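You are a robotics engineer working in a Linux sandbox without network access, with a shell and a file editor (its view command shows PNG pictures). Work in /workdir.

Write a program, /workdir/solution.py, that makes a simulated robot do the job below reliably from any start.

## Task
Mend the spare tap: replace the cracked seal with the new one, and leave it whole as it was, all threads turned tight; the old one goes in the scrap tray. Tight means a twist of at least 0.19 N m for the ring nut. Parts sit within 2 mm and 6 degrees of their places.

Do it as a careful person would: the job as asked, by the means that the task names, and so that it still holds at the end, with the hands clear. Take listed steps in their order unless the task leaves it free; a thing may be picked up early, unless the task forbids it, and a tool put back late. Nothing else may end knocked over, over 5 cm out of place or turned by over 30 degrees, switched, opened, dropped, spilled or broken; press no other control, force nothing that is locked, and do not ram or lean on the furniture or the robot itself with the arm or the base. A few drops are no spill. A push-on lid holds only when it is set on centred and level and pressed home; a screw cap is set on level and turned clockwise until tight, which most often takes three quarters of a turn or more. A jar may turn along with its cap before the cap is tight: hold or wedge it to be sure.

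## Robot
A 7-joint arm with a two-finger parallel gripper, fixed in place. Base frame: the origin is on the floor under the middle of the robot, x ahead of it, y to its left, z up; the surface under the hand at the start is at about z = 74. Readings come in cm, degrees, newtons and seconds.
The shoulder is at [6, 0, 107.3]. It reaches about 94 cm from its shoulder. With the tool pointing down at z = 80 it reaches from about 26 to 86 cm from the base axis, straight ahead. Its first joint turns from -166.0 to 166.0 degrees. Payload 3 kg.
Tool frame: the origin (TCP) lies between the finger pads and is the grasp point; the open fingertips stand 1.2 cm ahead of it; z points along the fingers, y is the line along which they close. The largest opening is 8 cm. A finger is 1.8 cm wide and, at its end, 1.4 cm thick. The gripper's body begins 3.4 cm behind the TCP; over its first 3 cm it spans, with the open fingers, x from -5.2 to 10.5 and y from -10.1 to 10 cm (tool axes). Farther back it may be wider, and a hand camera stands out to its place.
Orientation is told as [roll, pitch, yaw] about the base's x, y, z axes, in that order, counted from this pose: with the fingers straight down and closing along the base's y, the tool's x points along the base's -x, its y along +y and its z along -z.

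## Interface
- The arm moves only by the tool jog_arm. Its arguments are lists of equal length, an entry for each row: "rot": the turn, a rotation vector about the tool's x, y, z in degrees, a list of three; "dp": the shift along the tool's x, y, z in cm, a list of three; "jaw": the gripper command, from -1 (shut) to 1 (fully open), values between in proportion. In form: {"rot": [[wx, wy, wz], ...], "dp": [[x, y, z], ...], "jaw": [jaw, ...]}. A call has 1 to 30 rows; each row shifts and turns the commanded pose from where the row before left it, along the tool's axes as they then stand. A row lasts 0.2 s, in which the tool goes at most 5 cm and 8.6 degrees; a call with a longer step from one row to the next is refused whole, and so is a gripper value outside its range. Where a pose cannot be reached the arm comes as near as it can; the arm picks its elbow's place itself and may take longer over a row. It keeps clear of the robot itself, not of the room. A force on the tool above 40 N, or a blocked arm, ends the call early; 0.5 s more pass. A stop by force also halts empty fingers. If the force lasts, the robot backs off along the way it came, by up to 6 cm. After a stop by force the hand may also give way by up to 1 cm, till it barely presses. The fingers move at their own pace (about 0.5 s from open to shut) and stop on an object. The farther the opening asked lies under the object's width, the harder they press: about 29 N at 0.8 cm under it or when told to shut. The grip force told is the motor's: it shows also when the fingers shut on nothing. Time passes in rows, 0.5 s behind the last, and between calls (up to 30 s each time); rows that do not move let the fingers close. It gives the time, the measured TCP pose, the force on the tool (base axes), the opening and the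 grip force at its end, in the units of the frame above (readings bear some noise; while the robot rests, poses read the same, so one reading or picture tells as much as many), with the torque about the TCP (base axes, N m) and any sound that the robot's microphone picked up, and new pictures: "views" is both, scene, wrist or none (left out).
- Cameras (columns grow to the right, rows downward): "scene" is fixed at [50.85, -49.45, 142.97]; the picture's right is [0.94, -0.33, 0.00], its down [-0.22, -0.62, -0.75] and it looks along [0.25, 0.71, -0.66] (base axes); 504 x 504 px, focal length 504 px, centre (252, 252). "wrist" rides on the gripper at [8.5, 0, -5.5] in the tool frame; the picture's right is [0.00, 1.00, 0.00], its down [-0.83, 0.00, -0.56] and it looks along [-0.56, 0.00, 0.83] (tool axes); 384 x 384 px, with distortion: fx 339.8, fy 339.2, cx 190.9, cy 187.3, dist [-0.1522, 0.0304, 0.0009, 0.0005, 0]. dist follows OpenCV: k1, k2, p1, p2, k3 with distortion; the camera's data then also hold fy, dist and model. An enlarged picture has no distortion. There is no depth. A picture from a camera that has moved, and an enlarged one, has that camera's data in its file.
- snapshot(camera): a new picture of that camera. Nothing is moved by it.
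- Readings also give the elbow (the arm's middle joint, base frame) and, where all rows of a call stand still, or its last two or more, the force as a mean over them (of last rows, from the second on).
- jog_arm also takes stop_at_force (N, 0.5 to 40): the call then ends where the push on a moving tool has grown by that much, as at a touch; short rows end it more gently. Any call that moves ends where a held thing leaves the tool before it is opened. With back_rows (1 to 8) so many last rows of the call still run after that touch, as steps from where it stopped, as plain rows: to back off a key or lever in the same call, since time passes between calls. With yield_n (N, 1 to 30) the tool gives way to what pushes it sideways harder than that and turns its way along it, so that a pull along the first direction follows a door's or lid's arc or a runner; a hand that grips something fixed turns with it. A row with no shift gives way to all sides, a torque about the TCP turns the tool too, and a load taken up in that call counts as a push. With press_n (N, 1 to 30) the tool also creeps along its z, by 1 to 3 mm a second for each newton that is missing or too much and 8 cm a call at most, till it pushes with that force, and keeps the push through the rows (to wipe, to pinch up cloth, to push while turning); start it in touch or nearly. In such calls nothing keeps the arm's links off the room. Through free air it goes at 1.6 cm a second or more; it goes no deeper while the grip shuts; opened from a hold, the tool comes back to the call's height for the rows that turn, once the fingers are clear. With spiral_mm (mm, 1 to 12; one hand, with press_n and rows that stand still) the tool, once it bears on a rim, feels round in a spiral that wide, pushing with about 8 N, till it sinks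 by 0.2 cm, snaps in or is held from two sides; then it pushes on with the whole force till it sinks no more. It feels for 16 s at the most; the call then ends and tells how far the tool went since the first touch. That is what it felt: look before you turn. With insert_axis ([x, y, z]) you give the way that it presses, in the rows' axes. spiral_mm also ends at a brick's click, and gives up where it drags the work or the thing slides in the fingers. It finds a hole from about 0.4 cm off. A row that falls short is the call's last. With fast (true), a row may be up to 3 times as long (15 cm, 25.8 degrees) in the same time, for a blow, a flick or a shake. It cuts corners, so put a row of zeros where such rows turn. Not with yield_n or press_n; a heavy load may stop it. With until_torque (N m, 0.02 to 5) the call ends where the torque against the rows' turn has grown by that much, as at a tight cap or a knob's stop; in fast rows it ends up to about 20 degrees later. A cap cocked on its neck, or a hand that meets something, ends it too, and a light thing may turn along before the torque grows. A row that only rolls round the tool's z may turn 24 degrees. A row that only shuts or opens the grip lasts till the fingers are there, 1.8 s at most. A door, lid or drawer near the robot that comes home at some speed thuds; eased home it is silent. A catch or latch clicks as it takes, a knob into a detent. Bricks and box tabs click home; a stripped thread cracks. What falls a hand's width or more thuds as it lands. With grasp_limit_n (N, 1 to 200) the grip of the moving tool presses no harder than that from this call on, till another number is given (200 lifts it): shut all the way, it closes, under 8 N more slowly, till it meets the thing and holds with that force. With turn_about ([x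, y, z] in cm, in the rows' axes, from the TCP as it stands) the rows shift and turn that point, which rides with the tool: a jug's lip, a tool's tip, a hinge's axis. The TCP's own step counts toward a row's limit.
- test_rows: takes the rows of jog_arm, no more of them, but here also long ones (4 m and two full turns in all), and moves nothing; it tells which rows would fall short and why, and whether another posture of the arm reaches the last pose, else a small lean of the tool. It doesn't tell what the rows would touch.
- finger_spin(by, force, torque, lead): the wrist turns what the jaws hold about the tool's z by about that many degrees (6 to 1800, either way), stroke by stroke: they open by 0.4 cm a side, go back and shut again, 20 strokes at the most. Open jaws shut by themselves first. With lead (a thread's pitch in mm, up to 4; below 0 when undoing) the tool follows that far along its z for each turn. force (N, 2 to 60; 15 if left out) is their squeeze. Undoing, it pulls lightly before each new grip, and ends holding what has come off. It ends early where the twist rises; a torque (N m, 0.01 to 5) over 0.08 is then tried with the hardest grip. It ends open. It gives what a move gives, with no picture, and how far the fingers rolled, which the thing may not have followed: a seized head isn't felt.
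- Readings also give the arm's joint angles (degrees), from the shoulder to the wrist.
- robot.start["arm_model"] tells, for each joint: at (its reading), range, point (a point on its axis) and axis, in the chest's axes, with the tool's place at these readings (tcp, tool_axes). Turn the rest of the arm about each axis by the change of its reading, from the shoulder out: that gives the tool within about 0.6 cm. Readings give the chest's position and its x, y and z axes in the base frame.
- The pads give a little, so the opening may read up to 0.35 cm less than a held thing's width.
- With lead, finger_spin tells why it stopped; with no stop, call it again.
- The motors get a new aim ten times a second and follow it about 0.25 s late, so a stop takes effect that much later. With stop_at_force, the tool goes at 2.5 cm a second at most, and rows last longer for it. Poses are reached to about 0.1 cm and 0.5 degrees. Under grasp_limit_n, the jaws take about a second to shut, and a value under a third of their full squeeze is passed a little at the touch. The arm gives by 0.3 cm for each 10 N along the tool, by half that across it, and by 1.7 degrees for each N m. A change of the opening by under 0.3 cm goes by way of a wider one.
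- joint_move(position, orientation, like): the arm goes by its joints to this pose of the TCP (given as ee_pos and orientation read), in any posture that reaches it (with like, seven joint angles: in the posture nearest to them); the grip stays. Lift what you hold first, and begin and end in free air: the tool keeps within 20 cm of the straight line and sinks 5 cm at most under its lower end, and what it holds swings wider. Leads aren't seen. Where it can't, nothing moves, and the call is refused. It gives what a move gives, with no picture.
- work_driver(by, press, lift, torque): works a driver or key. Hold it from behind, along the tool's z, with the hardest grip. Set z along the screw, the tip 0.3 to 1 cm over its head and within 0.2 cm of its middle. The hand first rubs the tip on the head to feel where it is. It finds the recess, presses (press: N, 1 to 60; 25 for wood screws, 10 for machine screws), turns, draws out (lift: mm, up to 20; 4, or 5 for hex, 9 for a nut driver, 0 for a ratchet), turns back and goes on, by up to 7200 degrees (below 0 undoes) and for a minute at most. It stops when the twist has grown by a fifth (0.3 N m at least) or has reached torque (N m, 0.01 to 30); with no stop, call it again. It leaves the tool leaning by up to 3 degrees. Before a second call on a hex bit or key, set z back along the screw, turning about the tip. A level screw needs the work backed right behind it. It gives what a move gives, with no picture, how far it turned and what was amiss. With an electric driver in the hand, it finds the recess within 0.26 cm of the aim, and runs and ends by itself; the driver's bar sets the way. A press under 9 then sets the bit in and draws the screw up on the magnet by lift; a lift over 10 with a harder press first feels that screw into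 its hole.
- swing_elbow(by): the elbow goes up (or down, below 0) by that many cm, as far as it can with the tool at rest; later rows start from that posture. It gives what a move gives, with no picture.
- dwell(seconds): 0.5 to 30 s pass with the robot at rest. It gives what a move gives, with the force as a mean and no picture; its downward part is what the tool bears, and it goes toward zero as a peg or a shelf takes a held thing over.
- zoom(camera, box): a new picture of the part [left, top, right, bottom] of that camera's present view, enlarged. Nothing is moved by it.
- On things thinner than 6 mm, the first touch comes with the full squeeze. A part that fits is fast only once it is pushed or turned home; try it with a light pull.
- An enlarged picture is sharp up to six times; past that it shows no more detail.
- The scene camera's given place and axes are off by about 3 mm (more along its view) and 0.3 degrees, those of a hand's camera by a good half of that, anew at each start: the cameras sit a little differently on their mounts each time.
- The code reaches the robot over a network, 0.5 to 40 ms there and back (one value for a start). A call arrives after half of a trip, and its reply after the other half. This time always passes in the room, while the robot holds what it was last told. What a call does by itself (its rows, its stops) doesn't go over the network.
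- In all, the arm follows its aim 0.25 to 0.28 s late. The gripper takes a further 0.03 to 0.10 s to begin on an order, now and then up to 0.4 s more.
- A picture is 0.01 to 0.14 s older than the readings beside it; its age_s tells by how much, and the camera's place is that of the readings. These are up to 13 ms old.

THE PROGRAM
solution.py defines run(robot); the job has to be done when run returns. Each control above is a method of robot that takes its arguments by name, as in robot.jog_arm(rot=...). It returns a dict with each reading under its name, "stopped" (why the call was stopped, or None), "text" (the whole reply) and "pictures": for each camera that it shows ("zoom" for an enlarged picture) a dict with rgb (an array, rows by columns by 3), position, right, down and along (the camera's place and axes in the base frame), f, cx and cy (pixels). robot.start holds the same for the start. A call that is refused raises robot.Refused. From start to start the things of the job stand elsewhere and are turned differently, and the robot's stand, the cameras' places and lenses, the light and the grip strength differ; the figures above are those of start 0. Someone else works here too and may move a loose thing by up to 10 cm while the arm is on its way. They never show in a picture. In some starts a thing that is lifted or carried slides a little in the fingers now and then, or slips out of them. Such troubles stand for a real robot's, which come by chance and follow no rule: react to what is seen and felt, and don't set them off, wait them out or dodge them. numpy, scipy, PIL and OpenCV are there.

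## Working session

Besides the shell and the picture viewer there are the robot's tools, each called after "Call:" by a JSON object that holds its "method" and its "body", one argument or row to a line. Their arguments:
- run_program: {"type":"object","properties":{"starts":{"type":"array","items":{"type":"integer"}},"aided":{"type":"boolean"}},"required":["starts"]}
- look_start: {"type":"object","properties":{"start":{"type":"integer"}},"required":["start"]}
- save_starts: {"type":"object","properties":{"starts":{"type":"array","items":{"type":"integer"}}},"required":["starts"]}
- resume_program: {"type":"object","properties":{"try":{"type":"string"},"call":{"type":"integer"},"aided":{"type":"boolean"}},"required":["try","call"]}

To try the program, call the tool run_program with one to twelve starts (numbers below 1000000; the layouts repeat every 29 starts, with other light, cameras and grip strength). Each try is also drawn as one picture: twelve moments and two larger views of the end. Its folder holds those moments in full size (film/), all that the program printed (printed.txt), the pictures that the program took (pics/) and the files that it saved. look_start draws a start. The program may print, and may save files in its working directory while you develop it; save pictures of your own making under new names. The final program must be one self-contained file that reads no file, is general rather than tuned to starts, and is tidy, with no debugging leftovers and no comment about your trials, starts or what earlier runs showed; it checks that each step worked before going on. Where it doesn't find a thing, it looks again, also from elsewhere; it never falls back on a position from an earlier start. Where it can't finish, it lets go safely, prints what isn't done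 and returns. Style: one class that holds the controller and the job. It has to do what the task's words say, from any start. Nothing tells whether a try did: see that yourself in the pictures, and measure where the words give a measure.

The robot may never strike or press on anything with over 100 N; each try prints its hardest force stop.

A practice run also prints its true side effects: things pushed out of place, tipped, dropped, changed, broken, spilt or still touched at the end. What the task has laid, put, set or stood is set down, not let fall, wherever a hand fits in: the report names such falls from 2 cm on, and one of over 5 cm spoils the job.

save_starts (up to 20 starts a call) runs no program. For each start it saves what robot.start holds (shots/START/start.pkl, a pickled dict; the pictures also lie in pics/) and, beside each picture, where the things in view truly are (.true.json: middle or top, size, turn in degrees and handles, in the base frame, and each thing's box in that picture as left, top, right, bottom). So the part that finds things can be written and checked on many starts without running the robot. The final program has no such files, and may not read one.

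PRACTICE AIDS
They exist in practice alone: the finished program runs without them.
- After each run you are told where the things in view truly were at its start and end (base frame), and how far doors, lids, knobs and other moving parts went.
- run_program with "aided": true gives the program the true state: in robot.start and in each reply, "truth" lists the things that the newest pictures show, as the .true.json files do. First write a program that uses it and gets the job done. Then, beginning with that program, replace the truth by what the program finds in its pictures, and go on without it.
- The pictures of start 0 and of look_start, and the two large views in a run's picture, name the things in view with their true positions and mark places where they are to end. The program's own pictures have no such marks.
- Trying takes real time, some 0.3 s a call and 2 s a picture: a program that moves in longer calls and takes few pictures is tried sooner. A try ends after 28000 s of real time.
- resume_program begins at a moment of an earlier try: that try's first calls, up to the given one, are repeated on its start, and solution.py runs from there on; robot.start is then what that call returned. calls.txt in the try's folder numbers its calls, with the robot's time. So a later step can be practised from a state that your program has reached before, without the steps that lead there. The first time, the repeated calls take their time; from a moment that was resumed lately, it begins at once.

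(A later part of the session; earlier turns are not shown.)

```bash
cd /workdir && ls && wc -l src/*.py && cat build.sh
```

```text
base.py
build.sh
chk.py
dims.py
ed.py
kin.py
lay.py
lg.sh
m.py
mk.sh
mont.py
off.py
pics
res.sh
rl.sh
runs
shots
solution.py
src
src_v1
src_v2
src_v3
start0
sv.py
t1.py
t10.py
t11.py
t12.py
t13.py
t14.py
t15.py
t16.py
t17.py
t18.py
t19.py
t2.py
t20.py
t21.py
t22.py
t23.py
t24.py
t3.py
t30.py
t31.py
t32.py
t33.py
t4.py
t40.py
t5.py
t6.py
t7.py
t8.py
t9.py
tap.py
tmp
vis.py
     4 src/a0.py
    26 src/a_head.py
   102 src/b_geom.py
   161 src/c_vision.py
   248 src/d_parts.py
   141 src/dev.py
  1230 src/e_class.py
  1912 total
#!/bin/bash
cd /workdir; cat src/a_head.py src/b_geom.py src/c_vision.py src/d_parts.py src/e_class.py > tap.py
if [ "$1" = dev ]; then cat tap.py src/dev.py $2 > solution.py; else cp tap.py solution.py; fi
python3 -m pyflakes tap.py 2>/dev/null; python3 -c "import ast;ast.parse(open('/workdir/solution.py').read())"
```

```bash
cd /workdir && cat src/a_head.py src/b_geom.py src/c_vision.py
```

```text
"""Mends the spare tap: strips it down to the cracked seal, swaps the seal and builds it up again.

Lengths are in cm, angles in degrees. A pose is a pair (origin, axes) in the base frame; a part's
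origin is the middle of its underside and its x runs along its handle or pipe.
"""
from functools import partial
from itertools import product

import cv2
import numpy as np
from scipy.optimize import least_squares
from scipy.spatial.transform import Rotation

UP = np.array([0.0, 0.0, 1.0])
LEVEL = np.eye(3)
TOOL_DOWN = np.diag([-1.0, 1.0, -1.0])
CAMERA = np.array([8.5, 0.0, -5.5])             # the hand camera's place in the tool frame
SIGHT = np.array([-0.5627, 0.0, 0.8266])        # and the way it looks
TABLE_GUESS = 74.0
LEFTMOST = 85                                   # the bearing past which a raised hand nears the robot's mast
CELL = 0.5                                      # of the room map
MAP_MARGIN = 2.0                                # how much larger than life things may be on it
GRID = np.arange(-100, 110, CELL)
ATTEMPTS = 4                                    # at each step of the job


# ---------------------------------------------------------------- geometry

def turn(axis, degrees):
    return Rotation.from_euler(axis, degrees, degrees=True).as_matrix()


def turn_about(axis, degrees):
    return Rotation.from_rotvec(degrees * np.asarray(axis), degrees=True).as_matrix()


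def heading(azimuth):
    return turn('z', azimuth)[:, 0]


def azimuth_of(vector):
    return np.degrees(np.arctan2(vector[1], vector[0]))


def wrap(degrees):
    return (degrees + 180) % 360 - 180


def angle_between(a, b):
    return np.degrees(Rotation.from_matrix(a.T @ b).magnitude())


def lean_of(axes):
    """How far a part's own z is from upright, in degrees."""
    return np.degrees(np.arccos(np.clip(axes[2, 2], -1, 1)))


def at_height(point, z):
    return np.array([point[0], point[1], z], float)


def hand(azimuth, tilt=0.0):
    """Tool axes: fingers down, leaned by tilt toward azimuth, the camera on the other side."""
    return turn('z', azimuth) @ turn('y', -tilt) @ TOOL_DOWN


def side_hand(azimuth, tilt):
    """Tool axes: fingers leaned by tilt toward azimuth, the camera on top."""
    return hand(azimuth + 180, -tilt)


def displaced(pose, frame, change):
    """A pose (origin, axes) shifted by change[:3] and turned by change[3:] along frame's axes."""
    spin = Rotation.from_rotvec(change[..., 3:] @ frame.T, degrees=True).as_matrix()
    return pose[0] + change[..., :3] @ frame.T, spin @ pose[1]


def placed(points, pose):
    return np.asarray(points) @ pose[1].T + pose[0]


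def unit(vectors):
    return vectors / (np.linalg.norm(vectors, axis=-1, keepdims=True) + 1e-9)


def circle(radius, z, wall=0, count=40, centre=(0, 0), face=0):
    """Edge samples (point, tangent, facing, bulge). An edge of an outer (1) or inner (-1) wall,
    or of an upper (1) or lower (-1) face, shows only where that faces the camera."""
    a = np.linspace(0, 2 * np.pi, count, endpoint=False)
    out = np.c_[np.cos(a), np.sin(a), 0 * a]
    return np.stack([out * radius + [*centre, z], np.cross(UP, out), unit(out * wall + face * UP), 0 * out], axis=1)


def segment(a, b, count, facing=(0, 0, 0), bulge=0):
    a, b = np.array(a, float), np.array(b, float)
    points = a + np.outer((np.arange(count) + 0.5) / count, b - a)
    return np.stack([points, 0 * points + unit(b - a), 0 * points + facing, 0 * points + bulge], axis=1)


def shifted(edges, shift):
    return edges + np.outer((1, 0, 0, 0), shift)


def faced(edges, facing):
    return edges + np.outer((0, 0, 1, 0), facing)


def rod(a, b, radius, count):
    """The two skylines of a round rod: its axis, bulged to either side as the camera sees it."""
    return np.concatenate([segment(a, b, count, bulge=side * radius) for side in (-1, 1)])


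def drum(radius, top):
    """The rims and skylines of a cylinder."""
    return np.concatenate([circle(radius, 0, 1, face=-1), circle(radius, top, 1, face=1),
                           rod((0, 0, 0), (0, 0, top), 0.93 * radius, round(2 * top))])


def bore(radius, top):
    return np.concatenate([circle(radius, 0, face=-1), circle(radius, top, face=1)])


def rectangle(length, width, z, count, wall=0):
    corners = [np.array([x * length / 2, y * width / 2, z]) for x, y in ((1, 1), (-1, 1), (-1, -1), (1, -1))]
    return np.concatenate([segment(a, b, count, wall * np.cross(b - a, UP) / np.linalg.norm(b - a))
                           for a, b in zip(corners, corners[1:] + corners[:1])])


# ---------------------------------------------------------------- pictures

def project(view, points):
    """Pixel coordinates of base-frame points."""
    local = (np.asarray(points) - view['origin']) @ view['axes']
    depth = np.maximum(local[..., 2], 0.01)
    x, y = np.clip(local[..., 0] / depth, -3, 3), np.clip(local[..., 1] / depth, -3, 3)
    k1, k2, p1, p2 = view['dist'][:4]
    r2 = np.minimum(x * x + y * y, 1.0)
    gain = 1 + k1 * r2 + k2 * r2 * r2
    x, y = x * gain + 2 * p1 * x * y + p2 * (r2 + 2 * x * x), y * gain + p1 * (r2 + 2 * y * y) + 2 * p2 * x * y
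    return np.stack([x, y], axis=-1) * view['focal'] + view['centre']


def on_plane(view, pixel, z):
    """Where the ray through a pixel of an undistorted picture meets the height z."""
    ray = view['axes'] @ np.r_[(pixel - view['centre']) / view['focal'], 1]
    return view['origin'] + ray * (z - view['origin'][2]) / ray[2]


def sample(image, pixels):
    pixels = np.asarray(pixels, np.float32)
    flat = pixels.reshape(-1, pixels.shape[-2], 2)
    values = cv2.remap(np.asarray(image, np.float32), flat, None, cv2.INTER_LINEAR)
    return values.reshape(pixels.shape[:-1] + image.shape[2:])


def log_colour(view, blur):
    return np.log(cv2.GaussianBlur(view['rgb'].astype(np.float32), (0, 0), blur) + 8)


def slopes(image):
    return cv2.Sobel(image, -1, 1, 0) / 8, cv2.Sobel(image, -1, 0, 1) / 8


def table_mask(view, least=0.012):
    """Pixels of the bare table top: the smooth, greenish patches that fill at least that share of the picture."""
    colour = log_colour(view, 1.5)
    green = colour[..., 1] - (colour[..., 0] + colour[..., 2]) / 2
    smooth = (np.hypot(*slopes(colour)).max(axis=2) < 0.02) & (np.hypot(*slopes(green)) < 0.008)
    smooth = cv2.morphologyEx(smooth.astype(np.uint8), cv2.MORPH_OPEN, np.ones((3, 3)))
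    labels = cv2.connectedComponents(smooth, connectivity=4)[1]
    area = np.bincount(labels.ravel())
    tint, warmth = (np.bincount(labels.ravel(), v.ravel()) / np.maximum(area, 1)
                    for v in (green, colour[..., 0] - colour[..., 2]))
    area[0] = 0
    main = np.argmax(area * np.clip(tint + 0.01, 0, 0.06))
    alike = (area > least * labels.size) & (abs(tint - tint[main]) < 0.04) & (abs(warmth - warmth[main]) < 0.25)
    return alike[labels] & (green > tint[main] - 0.075)


def silhouette(view):
    """The view with a picture that is light only where the hue is not the table's. Chrome mirrors
    the table in its steep faces, and shows best by the other hue of its upper ones."""
    colour, table = log_colour(view, 1.0), table_mask(view)
    hue = np.stack([(colour[..., 1] - (colour[..., 0] + colour[..., 2]) / 2) / 0.08, (colour[..., 0] - colour[..., 2]) / 0.5])
    hue -= np.median(hue[:, table], axis=1)[:, None, None] if table.any() else 0
    strange = np.clip(np.hypot(np.minimum(hue[0], 0), hue[1]) - 0.3, 0, 1) * ~table
    return dict(view, rgb=100 * np.exp(0.3 * strange)[..., None].repeat(3, axis=2))


def outline_pixels(view, edges, pose):
    """Pixels, unit normals and visibility of a part's edge samples at one pose or at many."""
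    origin, back = pose[0][..., None, :], np.swapaxes(pose[1], -1, -2)
    points, tangents, shown = edges[:, 0] @ back + origin, edges[:, 1] @ back, True
    sight = unit(view['origin'] - points)
    if edges[:, 3].any():
        aside = np.cross(tangents, sight)
        points = points + edges[:, 3] * unit(aside)
        shown = (np.linalg.norm(aside, axis=-1) > 0.7) | ~edges[:, 3].any(axis=1)
    pixels = project(view, points)
    normals = unit(project(view, points + 0.02 * tangents) - pixels)[..., ::-1] * [1, -1]
    facing = np.sum(edges[:, 2] @ back * sight, axis=-1)
    inside = np.all((pixels > 2) & (pixels < len(view['rgb']) - 3), axis=-1)
    return pixels, normals, shown & inside & ((facing > 0.08) | ~edges[:, 2].any(axis=1))


def edge_contrast(gradient, pixels, normals):
    """The colour step across the normals, less the step along them."""
    gx, gy = sample(gradient[0], pixels), sample(gradient[1], pixels)
    nx, ny = normals[..., :1].astype(np.float32), normals[..., 1:].astype(np.float32)
    across, along = np.linalg.norm(gx * nx + gy * ny, axis=-1), np.linalg.norm(gx * ny - gy * nx, axis=-1)
    return np.maximum(across - along, 0)


def colour_gradient(view, blur):
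    return [g * 2.5 * np.hypot(blur, 1) for g in slopes(log_colour(view, blur))]


def match(views, edges, poses, tolerance):
    """How well, from 0 to 1, a part's edges lie on those in the pictures, at each of many poses."""
    scores = np.zeros(len(poses[0]))
    for view in views:
        scale = view['focal'][0] / np.linalg.norm(poses[0].mean(axis=0) - view['origin'])
        gradient = colour_gradient(view, max(1.0, 0.45 * scale * tolerance))
        for chunk in np.array_split(np.arange(len(scores)), 1 + len(scores) // 2000):
            pixels, normals, shown = outline_pixels(view, edges, (poses[0][chunk], poses[1][chunk]))
            contrast = edge_contrast(gradient, pixels, normals)
            scores[chunk] += np.sum(shown * contrast / (contrast + 0.15), axis=1) / np.maximum(shown.sum(axis=1), len(edges) / 2)
    return scores / len(views)


def search_outline(views, edges, pose, frame, reach, step, keep=1):
    """The poses, on a grid round pose, at which a part's edges best match the pictures.
    reach and step each hold three shifts and three turns along frame's axes."""
    ranges = [np.arange(-round(r / s), round(r / s) + 1) * s if r else [0.0] for r, s in zip(reach, step)]
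    changes = np.stack(np.meshgrid(*ranges), axis=-1).reshape(-1, 6)
    scores, best = match(views, edges, displaced(pose, frame, changes), max(step[:3])), []
    for _ in range(keep):
        change = changes[scores.argmax()]
        best.append(displaced(pose, frame, change))
        scores[np.linalg.norm(changes[:, :3] - change[:3], axis=1) < min(2, np.ptp(edges[:, 0, 0]) / 2)] = -1
    return best


def polish(views, edges, pose, spread):
    """Climbs from a pose to the best match nearby; spread is how far each coordinate may be off.
    Returns the score and the pose."""
    trials = np.r_[np.zeros((1, 6)), np.random.default_rng(0).normal(size=(50 * np.count_nonzero(spread), 6)) * spread]
    for shrink in 0.75 ** np.arange(9):
        poses = displaced(pose, LEVEL, trials * shrink)
        scores = match(views, edges, poses, max(0.1, 0.5 * shrink))
        pose = poses[0][scores.argmax()], poses[1][scores.argmax()]
    return scores.max(), pose


def fit_outline(views, edges, pose, frame, spread):
    """Draws a part's edges onto those in the pictures; spread is how far each of the six
    coordinates may be off. Returns the pose and the share of the edges that were found."""
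    spread, change, share = np.array(spread, float), np.zeros(6), 0.0
    gradients = [colour_gradient(view, 1.0) for view in views]
    for window in (0.2, 0.15, 0.1, 0.08, 0.06, 0.05, 0.05):
        rows, targets, hits, count = [np.eye(6)], [-change / np.maximum(spread, 1e-9)], 0, 0
        for view, gradient in zip(views, gradients):
            scale = view['focal'][0] / np.linalg.norm(pose[0] - view['origin'])
            span = max(2.0, window * scale)
            pixels, normals, shown = outline_pixels(view, edges, displaced(pose, frame, change))
            nudged = outline_pixels(view, edges, displaced(pose, frame, change + 0.01 * np.diag(spread)))[0]
            jacobian = np.sum((nudged - pixels) * normals, axis=-1).T / 0.01
            offsets = np.linspace(-1.5, 1.5, 49) * span
            profile = edge_contrast(gradient, pixels[:, None] + offsets[:, None] * normals[:, None], normals[:, None])
            peaks = (profile[:, 1:-1] > profile[:, :-2]) & (profile[:, 1:-1] >= profile[:, 2:])
            merit = peaks * profile[:, 1:-1] * np.exp(-0.5 * (offsets[1:-1] / span) ** 2)
            index = merit.argmax(axis=1) + 1
            offset, contrast = offsets[index], profile[np.arange(len(index)), index] * peaks.any(axis=1)
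            weight = shown * contrast / (contrast + 0.1) / (1 + (2.5 * offset / span) ** 2)
            gain = np.sqrt(weight) / (0.04 * scale)
            rows.append(jacobian * gain[:, None])
            targets.append(offset * gain)
            hits += np.sum(shown & (contrast > 0.05) & (abs(offset) < max(1.2, 0.04 * scale)))
            count += max(shown.sum(), len(edges) / 3)
        change += spread * np.linalg.lstsq(np.vstack(rows), np.concatenate(targets), rcond=None)[0]
        share = hits / count
    return displaced(pose, frame, change), share


def tint(view, points):
    """Logarithms of red, green and blue at base-frame points."""
    return sample(log_colour(view, 0.7), project(view, points)).T
```

```bash
cd /workdir && cat src/d_parts.py
```

```text
# ---------------------------------------------------------------- the things of the job

# Heights over the table.
PLATE_TOP, STEM_TOP, DOTS_TOP = 1.2, 16.4, 17.62
LEVER_TOP, DOT_RADIUS, DOT_GAP = 2.78, 0.28, 1.0
PITCH = 0.15                                    # of the nut's thread
LEVER_SAG = 3.2                                 # how far its handle's weight tips it on the stem
STROKE = (-75, 165)                             # the hand's turns from the arm's bearing that bound a stroke
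NUDGES = [(0, 0), (0.08, 0), (-0.08, 0), (0, 0.08), (0, -0.08), (0.17, 0), (-0.17, 0), (0, 0.17), (0, -0.17)]
TIGHT = 0.19                                    # N m
STIFFNESS = 67                                  # of the arm across the tool, N / cm

PLATE = rectangle(12, 16, PLATE_TOP - 0.1, 25)
STEM = rectangle(0.885, 0.885, STEM_TOP - 0.05, 10)
CORE = np.concatenate([STEM, circle(1.085, 13.92), circle(1.655, 12.82)])
TRAY = rectangle(12.5, 10.5, 2.3, 20)
RING = np.concatenate([circle(2.55, 0.94), circle(1.99, 0.91), circle(2.55, 0.055, 1), circle(2.0, 0.06, -1)])
DOT = circle(DOT_RADIUS, 0, 0, 24)
DOTS = np.concatenate([circle(DOT_RADIUS, LEVER_TOP, 0, 24, (0, side * DOT_GAP / 2)) for side in (-1, 1)])
LEVER = np.concatenate([segment((2.8, side * y, z), (7, side * y, z), 8) for side in (-1, 1) for y, z in ((0.8, 2.02), (0.59, 2.37))]
                       + [segment((x, -0.5, z), (x, 0.5, z), 10) for x, z in ((7.51, 2.09), (7.3, 2.37))]
                       + [circle(1.92, 2.32, 0, 24), DOTS])
PIPE = np.concatenate([segment((3.5, y, 2.8), (12, y, 4.8), 12) for y in (-0.85, -0.6, 0.6, 0.85)])

# Edges of the parts that hold however they lie, and the attitudes in which they come to rest.
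SHAPES = {
    'lever': np.concatenate([drum(1.92, 2.34), faced(rectangle(0.95, 0.95, 0, 4), -UP), faced(DOTS[::3], UP),
                             segment((7.4, -0.5, 2), (7.4, 0.5, 2), 6)]
                            + [segment((2.2, 0.68 * y, 2 + 0.36 * z), (7.2, 0.68 * y, 2 + 0.36 * z), 12, (0, 0.7 * y, 0.7 * z))
                               for y in (-1, 1) for z in (-1, 1)]),
    'cover': np.concatenate([drum(2.35, 0.885), circle(1.895, 1.4, face=1), bore(1.15, 1.4)]),
    'nut': np.concatenate([drum(2.31, 1.69), circle(1.225, 1.69, face=1), circle(1.93, 0, face=-1), circle(1.225, 1.3, face=-1)]),
    'spout': np.concatenate([drum(2.45, 5), bore(2.02, 5), rod((2.8, 0, 2.65), (12.3, 0, 5.05), 0.72, 32),
                             rod((13.7, 0, 4), (13.7, 0, 0.2), 0.85, 10), circle(0.95, 0.1, 1, 16, (13.7, 0), -1)]),
    'glide ring': RING, 'old seal': RING, 'new seal': RING,
}
RESTS = {'lever': [(0, 0), (180, 0), (90, 9), (-90, 9)], 'spout': [(0, 0), (90, 6), (-90, 6)],
         'cover': [(0, 0), (180, 0), (90, 0)], 'nut': [(0, 0), (180, 0), (90, 0)]}

# How a part that lies upside down is turned over: the height of the point that is gripped, that point in
# the tool frame, and how far the hand leans, first back and then ahead.
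TURNING = {'lever': (1.2, (0, 0, 0.3), 30, 75), 'cover': (0.45, (0.3, 0, 0.65), 33, 58), 'nut': (0.85, (0.3, 0, 0.65), 33, 58)}

# Places by which a part can be pinched however it lies: the middle, the opening, and by how
# many degrees the fingers may be turned from square to its handle or pipe.
HOLDS = {'lever': [((5, 0, 2), 3.2, 10), ((0, 0, 1.3), 6.3, 50), ((5, 0, 2), 6, 50)],
         'spout': [((5.5, 0, 3.4), 3.5, 10), ((9, 0, 4.2), 3.5, 10), ((0, 0, 4.1), 7, 50), ((6.5, 0, 3.6), 6.5, 50)]}

GREY = (-0.8, -0.4), (0.5, 0.04)

# seat: height of the underside on the tap; entry: where it first fits closely on the way down;
# grasp: the TCP in the part's frame; width, squeeze: opening and force of the grip;
# edges: its outline on the table or tap, and held: as the hand camera sees it in the fingers;
# face: radius and height of the top; colour: bounds on that top's warmth and greenness;
# boxes: (from x, to x, half width, top) for the room map.
PARTS = {
    'lever': dict(seat=14.8, entry=16.1, grasp=(0, 0, 1.6), width=3.95, squeeze=25, held=LEVER,
                  edges=np.concatenate([circle(1.93, 2.34), circle(1.97, 0, 1)]), face=(1.4, 2.6), colour=GREY,
                  boxes=[(-2, 2, 2, 2.8), (0, 7.6, 0.8, 2.5)]),
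    'cover': dict(seat=13.2, entry=14.0, grasp=(0, 0, 1.4), width=4.65, squeeze=20,
                  edges=np.concatenate([circle(1.895, 1.4), circle(1.15, 1.4), circle(2.35, 0.885, 1), circle(2.35, 0, 1)]),
                  face=(1.5, 1.4), colour=GREY, boxes=[(-2.4, 2.4, 2.4, 1.4)]),
    'nut': dict(seat=11.5, entry=12.8, grasp=(0, 0, 1.85), width=4.65, squeeze=25,
                edges=np.concatenate([circle(2.305, 1.68), circle(1.225, 1.69), circle(2.32, 0.01, 1)]),
                face=(1.8, 1.7), colour=((-0.4, 0.17), (4, 1)), boxes=[(-2.4, 2.4, 2.4, 1.7)]),
    'spout': dict(seat=5.5, entry=12.8, grasp=(5, 0, 3.8), width=1.87, squeeze=200,
                  edges=shifted(RING, 5 * UP), held=np.concatenate([shifted(RING, 5 * UP), circle(2.02, 0.05, 0, 60)]),
                  face=(2.3, 6), colour=GREY, boxes=[(-2.6, 2.6, 2.6, 6), (0, 15, 1.2, 6.6)]),
    'glide ring': dict(grasp=(0, 0, 1.4), width=5.05, squeeze=12,
                       edges=RING, face=(2.3, 1), colour=GREY, boxes=[(-2.6, 2.6, 2.6, 1)]),
    'old seal': dict(seat=4.5, entry=12.8, grasp=(-0.21, 0, 1.68), width=5.05, squeeze=12,
                     edges=RING, face=(2.3, 1), colour=((0.1, -0.4), (1.6, 0.05)), boxes=[(-2.6, 2.6, 2.6, 1)]),
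    'new seal': dict(seat=4.5, entry=12.8, grasp=(-0.21, 0, 1.68), width=5.05, squeeze=10,
                     edges=RING, face=(2.3, 1), colour=((-4, -0.4), (-0.55, 0.06)), boxes=[(-2.6, 2.6, 2.6, 1)]),
}
BOXES = dict({name: part['boxes'] for name, part in PARTS.items()},
             body=[(-6, 6, 8, PLATE_TOP), (-2.6, 2.6, 2.6, STEM_TOP)], tray=[(-6.6, 6.6, 5.6, 2.5)])

# Views of the lever's dots that tie the camera to the tool: the hand's turn from the arm's
# bearing, its lean outward and sideways, and the dots' place in the tool frame.
CALIBRATION_VIEWS = [(0, 10, 0, (-5, 0, 15)), (-50, 0, 0, (-7, 0, 6.5)), (-15, 25, 0, (5.5, 0, 8)),
                     (25, 5, 20, (1, 5, 7.5)), (65, 5, -20, (1, -5, 7.5)), (105, 25, 0, (-3, 0, 7)),
                     (150, 0, 0, (5.5, 0, 7)), (130, 0, 0, (0, 0, 5.5))]


def find_dots(view, top, reach):
    """The places of the lever's red and blue dot, lying level within reach of top; or None."""
    reds, blues = [], []
    for pose in search_outline([view], DOT, (top, LEVEL), LEVEL, (reach, reach, 0, 0, 0, 0), (0.06,) * 6, 14):
        r, g, b = np.median(tint(view, pose[0] + 0.6 * DOT[:, 0]), axis=1)
        for spots, strength in ((reds, r - (g + b) / 2), (blues, b - (r + g) / 2)):
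            if strength > 0.15:
                (centre, _), share = fit_outline([view], DOT, pose, LEVEL, (0.05, 0.05, 0, 0, 0, 0))
                if share > 0.6:
                    spots.append((share + min(strength, 0.6), centre))
    pairs = [(a + b, red, blue) for a, red in reds for b, blue in blues if abs(np.linalg.norm(red - blue) - DOT_GAP) < 0.15]
    return np.array(max(pairs, key=lambda pair: pair[0])[1:]) if pairs else None


def right_colour(name, view, points):
    """The share of the points at which the picture has the colour of a part's top."""
    r, g, b = tint(view, points)
    low, high = PARTS[name]['colour']
    colours = np.c_[r - b, g - (r + b) / 2]
    return np.mean(np.all((colours > low) & (colours < high), axis=1))


def size_of(name):
    return np.ptp(SHAPES[name][:, 0, 0])


def best_match(name, views, starts, reach, least):
    """The pose of a part, if it is seen, from some guesses at its attitude and the place of its
    middle. reach is how far that may be off, across and up. It is taken to lie askew only if it must be."""
    shape, size = SHAPES[name], size_of(name)
    middle, step = (shape[:, 0].min(axis=0) + shape[:, 0].max(axis=0)) / 2 * (reach[1] == 0), 0.2 + size / 45
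    views, fits = views + [silhouette(view) for view in views], []
    for place, axes in starts:
        edges = shifted(shape, -middle)
        pose = place - min(edges[:, 0] @ axes[2]) * UP, axes
        edges = edges[(edges[:, 2] @ axes[2] > 0.05) | ~edges[:, 2].any(axis=1)]
        spin = (size > 6 or abs(axes[2, 2]) < 0.5) * 150 * step / size
        pose = search_outline(views if reach[1] else views[::len(views) // 2], edges[::3], pose, LEVEL,
                              (reach[0], reach[0], reach[1], 0, 0, spin and 180), (step, step, step, 0, 0, spin))[0]
        fits.append((*polish(views, edges, pose, (step, step, reach[1] and step, 0, 0, spin)), edges, spin))
    for _, level, edges, spin in fits[:] if max(fit[0] for fit in fits) < least + 0.08 else ():
        score, pose = polish(views, edges, level, (step, step, 0.5, 45 / size, 45 / size, spin))
        if abs(lean_of(pose[1]) - lean_of(level[1])) < 35:
            fits.append((score - 0.05, pose))
    score, (place, axes) = max(fits, key=lambda fit: fit[0])[:2]
    pose = place - axes @ middle, axes
    if score > least and (size > 6 or abs(axes[2, 2]) < 0.5 or right_colour(name, views[0], face_of(name, pose)) > 0.4):
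        return pose


def face_of(name, pose):
    return placed(circle(*PARTS[name]['face'])[:, 0], pose)


def rolling(name, pose, axis, angle):
    """The poses that a part goes through as it is tipped over its lowest edge on a floor at height 0."""
    hull, (origin, axes), poses = SHAPES[name][:, 0], pose, []
    count = int(np.ceil(max(angle, 0) / 8))
    for _ in range(count + 1):
        origin = at_height(origin, -min(hull @ axes[2]))
        poses.append((origin, axes))
        edge, step = min(placed(hull, (origin, axes)), key=lambda point: point[2]), turn_about(axis, angle / max(count, 1))
        origin, axes = edge + step @ (origin - edge), step @ axes
    return poses


def unhidden(edges, view, pose, tap):
    """Those edge samples of a part that the bare core of the tap does not hide."""
    points = edges[:, 0] @ pose[1].T + pose[0]
    rays = view['origin'] - points
    path = points - tap + np.linspace(0.3, 13, 60)[:, None, None] * rays / rays[:, 2:]
    radius = np.select([path[..., 2] < z for z in (12.8, 14, STEM_TOP)], (1.95, 1.08, 0.6))
    return edges[np.all(np.linalg.norm(path[..., :2], axis=-1) >= radius, axis=0)]


def hand_points(opening):
    """Points on the skin of the fingers, gripper body, camera and wrist, in the tool frame."""
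    half = opening / 2
    points = [(x, side * y, z) for x in (-0.9, 0.9) for side in (-1, 1)
              for y, z in ((half, 1.2), (half + 1.4, 1.2), (half + 1.6, -0.6), (half + 2.6, -2.5))]
    points += [(side * x, y, z) for side in (-1, 1) for y in np.linspace(-10, 10, 11) for x, z in ((1.7, -3.3), (3, -9))]
    points += [(x, y, z) for y in (-1.6, 1.6)
               for x, z in ((-2.9, -4.5), (-5.2, -4.5), (-5.2, -8.4), (5, -7.5), (7.5, -6.2), (9.3, -4.9), (11, -7.1))]
    points += [(r * np.cos(a), r * np.sin(a), z) for r, z in ((5, -13), (6, -18), (7, -24))
               for a in np.arange(8) * np.pi / 4]
    return np.array(points, float)


def inside_hand(points):
    """Whether any of some points of the tool frame lie in the gripper's body or in what is mounted on it."""
    x, y, z = np.transpose(points)
    return np.any((z < -3) & (abs(x) < 2.2) | (z < -4.2) & (abs(y) < 2.2) & (x > -5.7))


def hand_depth(R, opening):
    """How far the hand reaches below the TCP."""
    return -min(hand_points(opening) @ R[2])


def corners_of(name, pose, margin=0.0):
    """The corners of each of a thing's boxes."""
    return [placed([(x, y, z) for x in (start - margin, end + margin) for y in (-half - margin, half + margin) for z in (0, top)], pose)
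            for start, end, half, top in BOXES[name]]


def footprint(name):
    """Points that cover a thing's ground plan, in its own frame."""
    return np.array([(x, y, 0.0) for start, end, half, _ in BOXES[name]
                     for x in np.linspace(start, end, 2 + int((end - start) / 2.5)) for y in (-half, 0, half)])


def depth_of(name, axes):
    """How far a round part in that attitude reaches below its origin."""
    return BOXES[name][0][2] * np.sin(np.radians(lean_of(axes)))


def cells(points):
    """Room map indices of points."""
    index = np.clip(np.round((np.asarray(points)[..., :2] - GRID[0]) / CELL).astype(int), 0, len(GRID) - 1)
    return index[..., 0], index[..., 1]


def fill_hull(image, points, value):
    rows, columns = cells(points)
    patch = cv2.fillConvexPoly(np.zeros(image.shape, np.uint8), cv2.convexHull(np.c_[columns, rows].astype(np.int32)), 1)
    return np.where(patch > 0, np.maximum(image, value), image)


def distance_from(mask):
    """Signed distance of each map cell from the masked ones."""
    outside, inside = (cv2.distanceTransform(m.astype(np.uint8), cv2.DIST_L2, 5) for m in (~mask, mask))
    return np.clip(outside - inside, -200, 200) * CELL


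def to_map(view, image, z):
    """An image of the view's size, laid on the room map at height z."""
    points = np.stack(np.broadcast_arrays(GRID[:, None], GRID[None, :], z), axis=-1)
    ahead = (points - view['origin']) @ view['axes'][:, 2] > 1
    return sample(image, project(view, points)) * ahead


def best_rectangles(mask, bare, length, width, count):
    """Centres, turns and scores of the rectangles that the mask fills and the bare table surrounds."""
    mask, bare = mask[::2, ::2].astype(np.float32), bare[::2, ::2].astype(np.float32)
    offsets = np.stack(np.meshgrid(*[np.arange(-15, 16) * 2 * CELL] * 2, indexing='ij'), axis=-1)
    angles, scores = np.arange(0, 180, 6), []

    def mean_over(image, kernel):
        return cv2.filter2D(image, -1, (kernel / kernel.sum()).astype(np.float32))

    for angle in angles:
        beyond = np.max(abs(offsets @ turn('z', angle)[:2, :2]) - [length / 2, width / 2], axis=-1)
        filled = mean_over(mask, np.clip(0.5 - beyond, 0, 1)) - mean_over(mask, (beyond > 0.3) & (beyond < 2.5))
        scores.append(filled * (0.2 + mean_over(bare, (beyond > 1) & (beyond < 5))))
    x, y = np.meshgrid(GRID[::2], GRID[::2], indexing='ij')
    scores, found = np.array(scores) * (np.hypot(x, y) < 95), []
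    for _ in range(count):
        k, i, j = np.unravel_index(scores.argmax(), scores.shape)
        found.append((np.array([x[i, j], y[i, j]]), angles[k], scores[k, i, j]))
        scores *= np.hypot(x - x[i, j], y - y[i, j]) > 10
    return found
```

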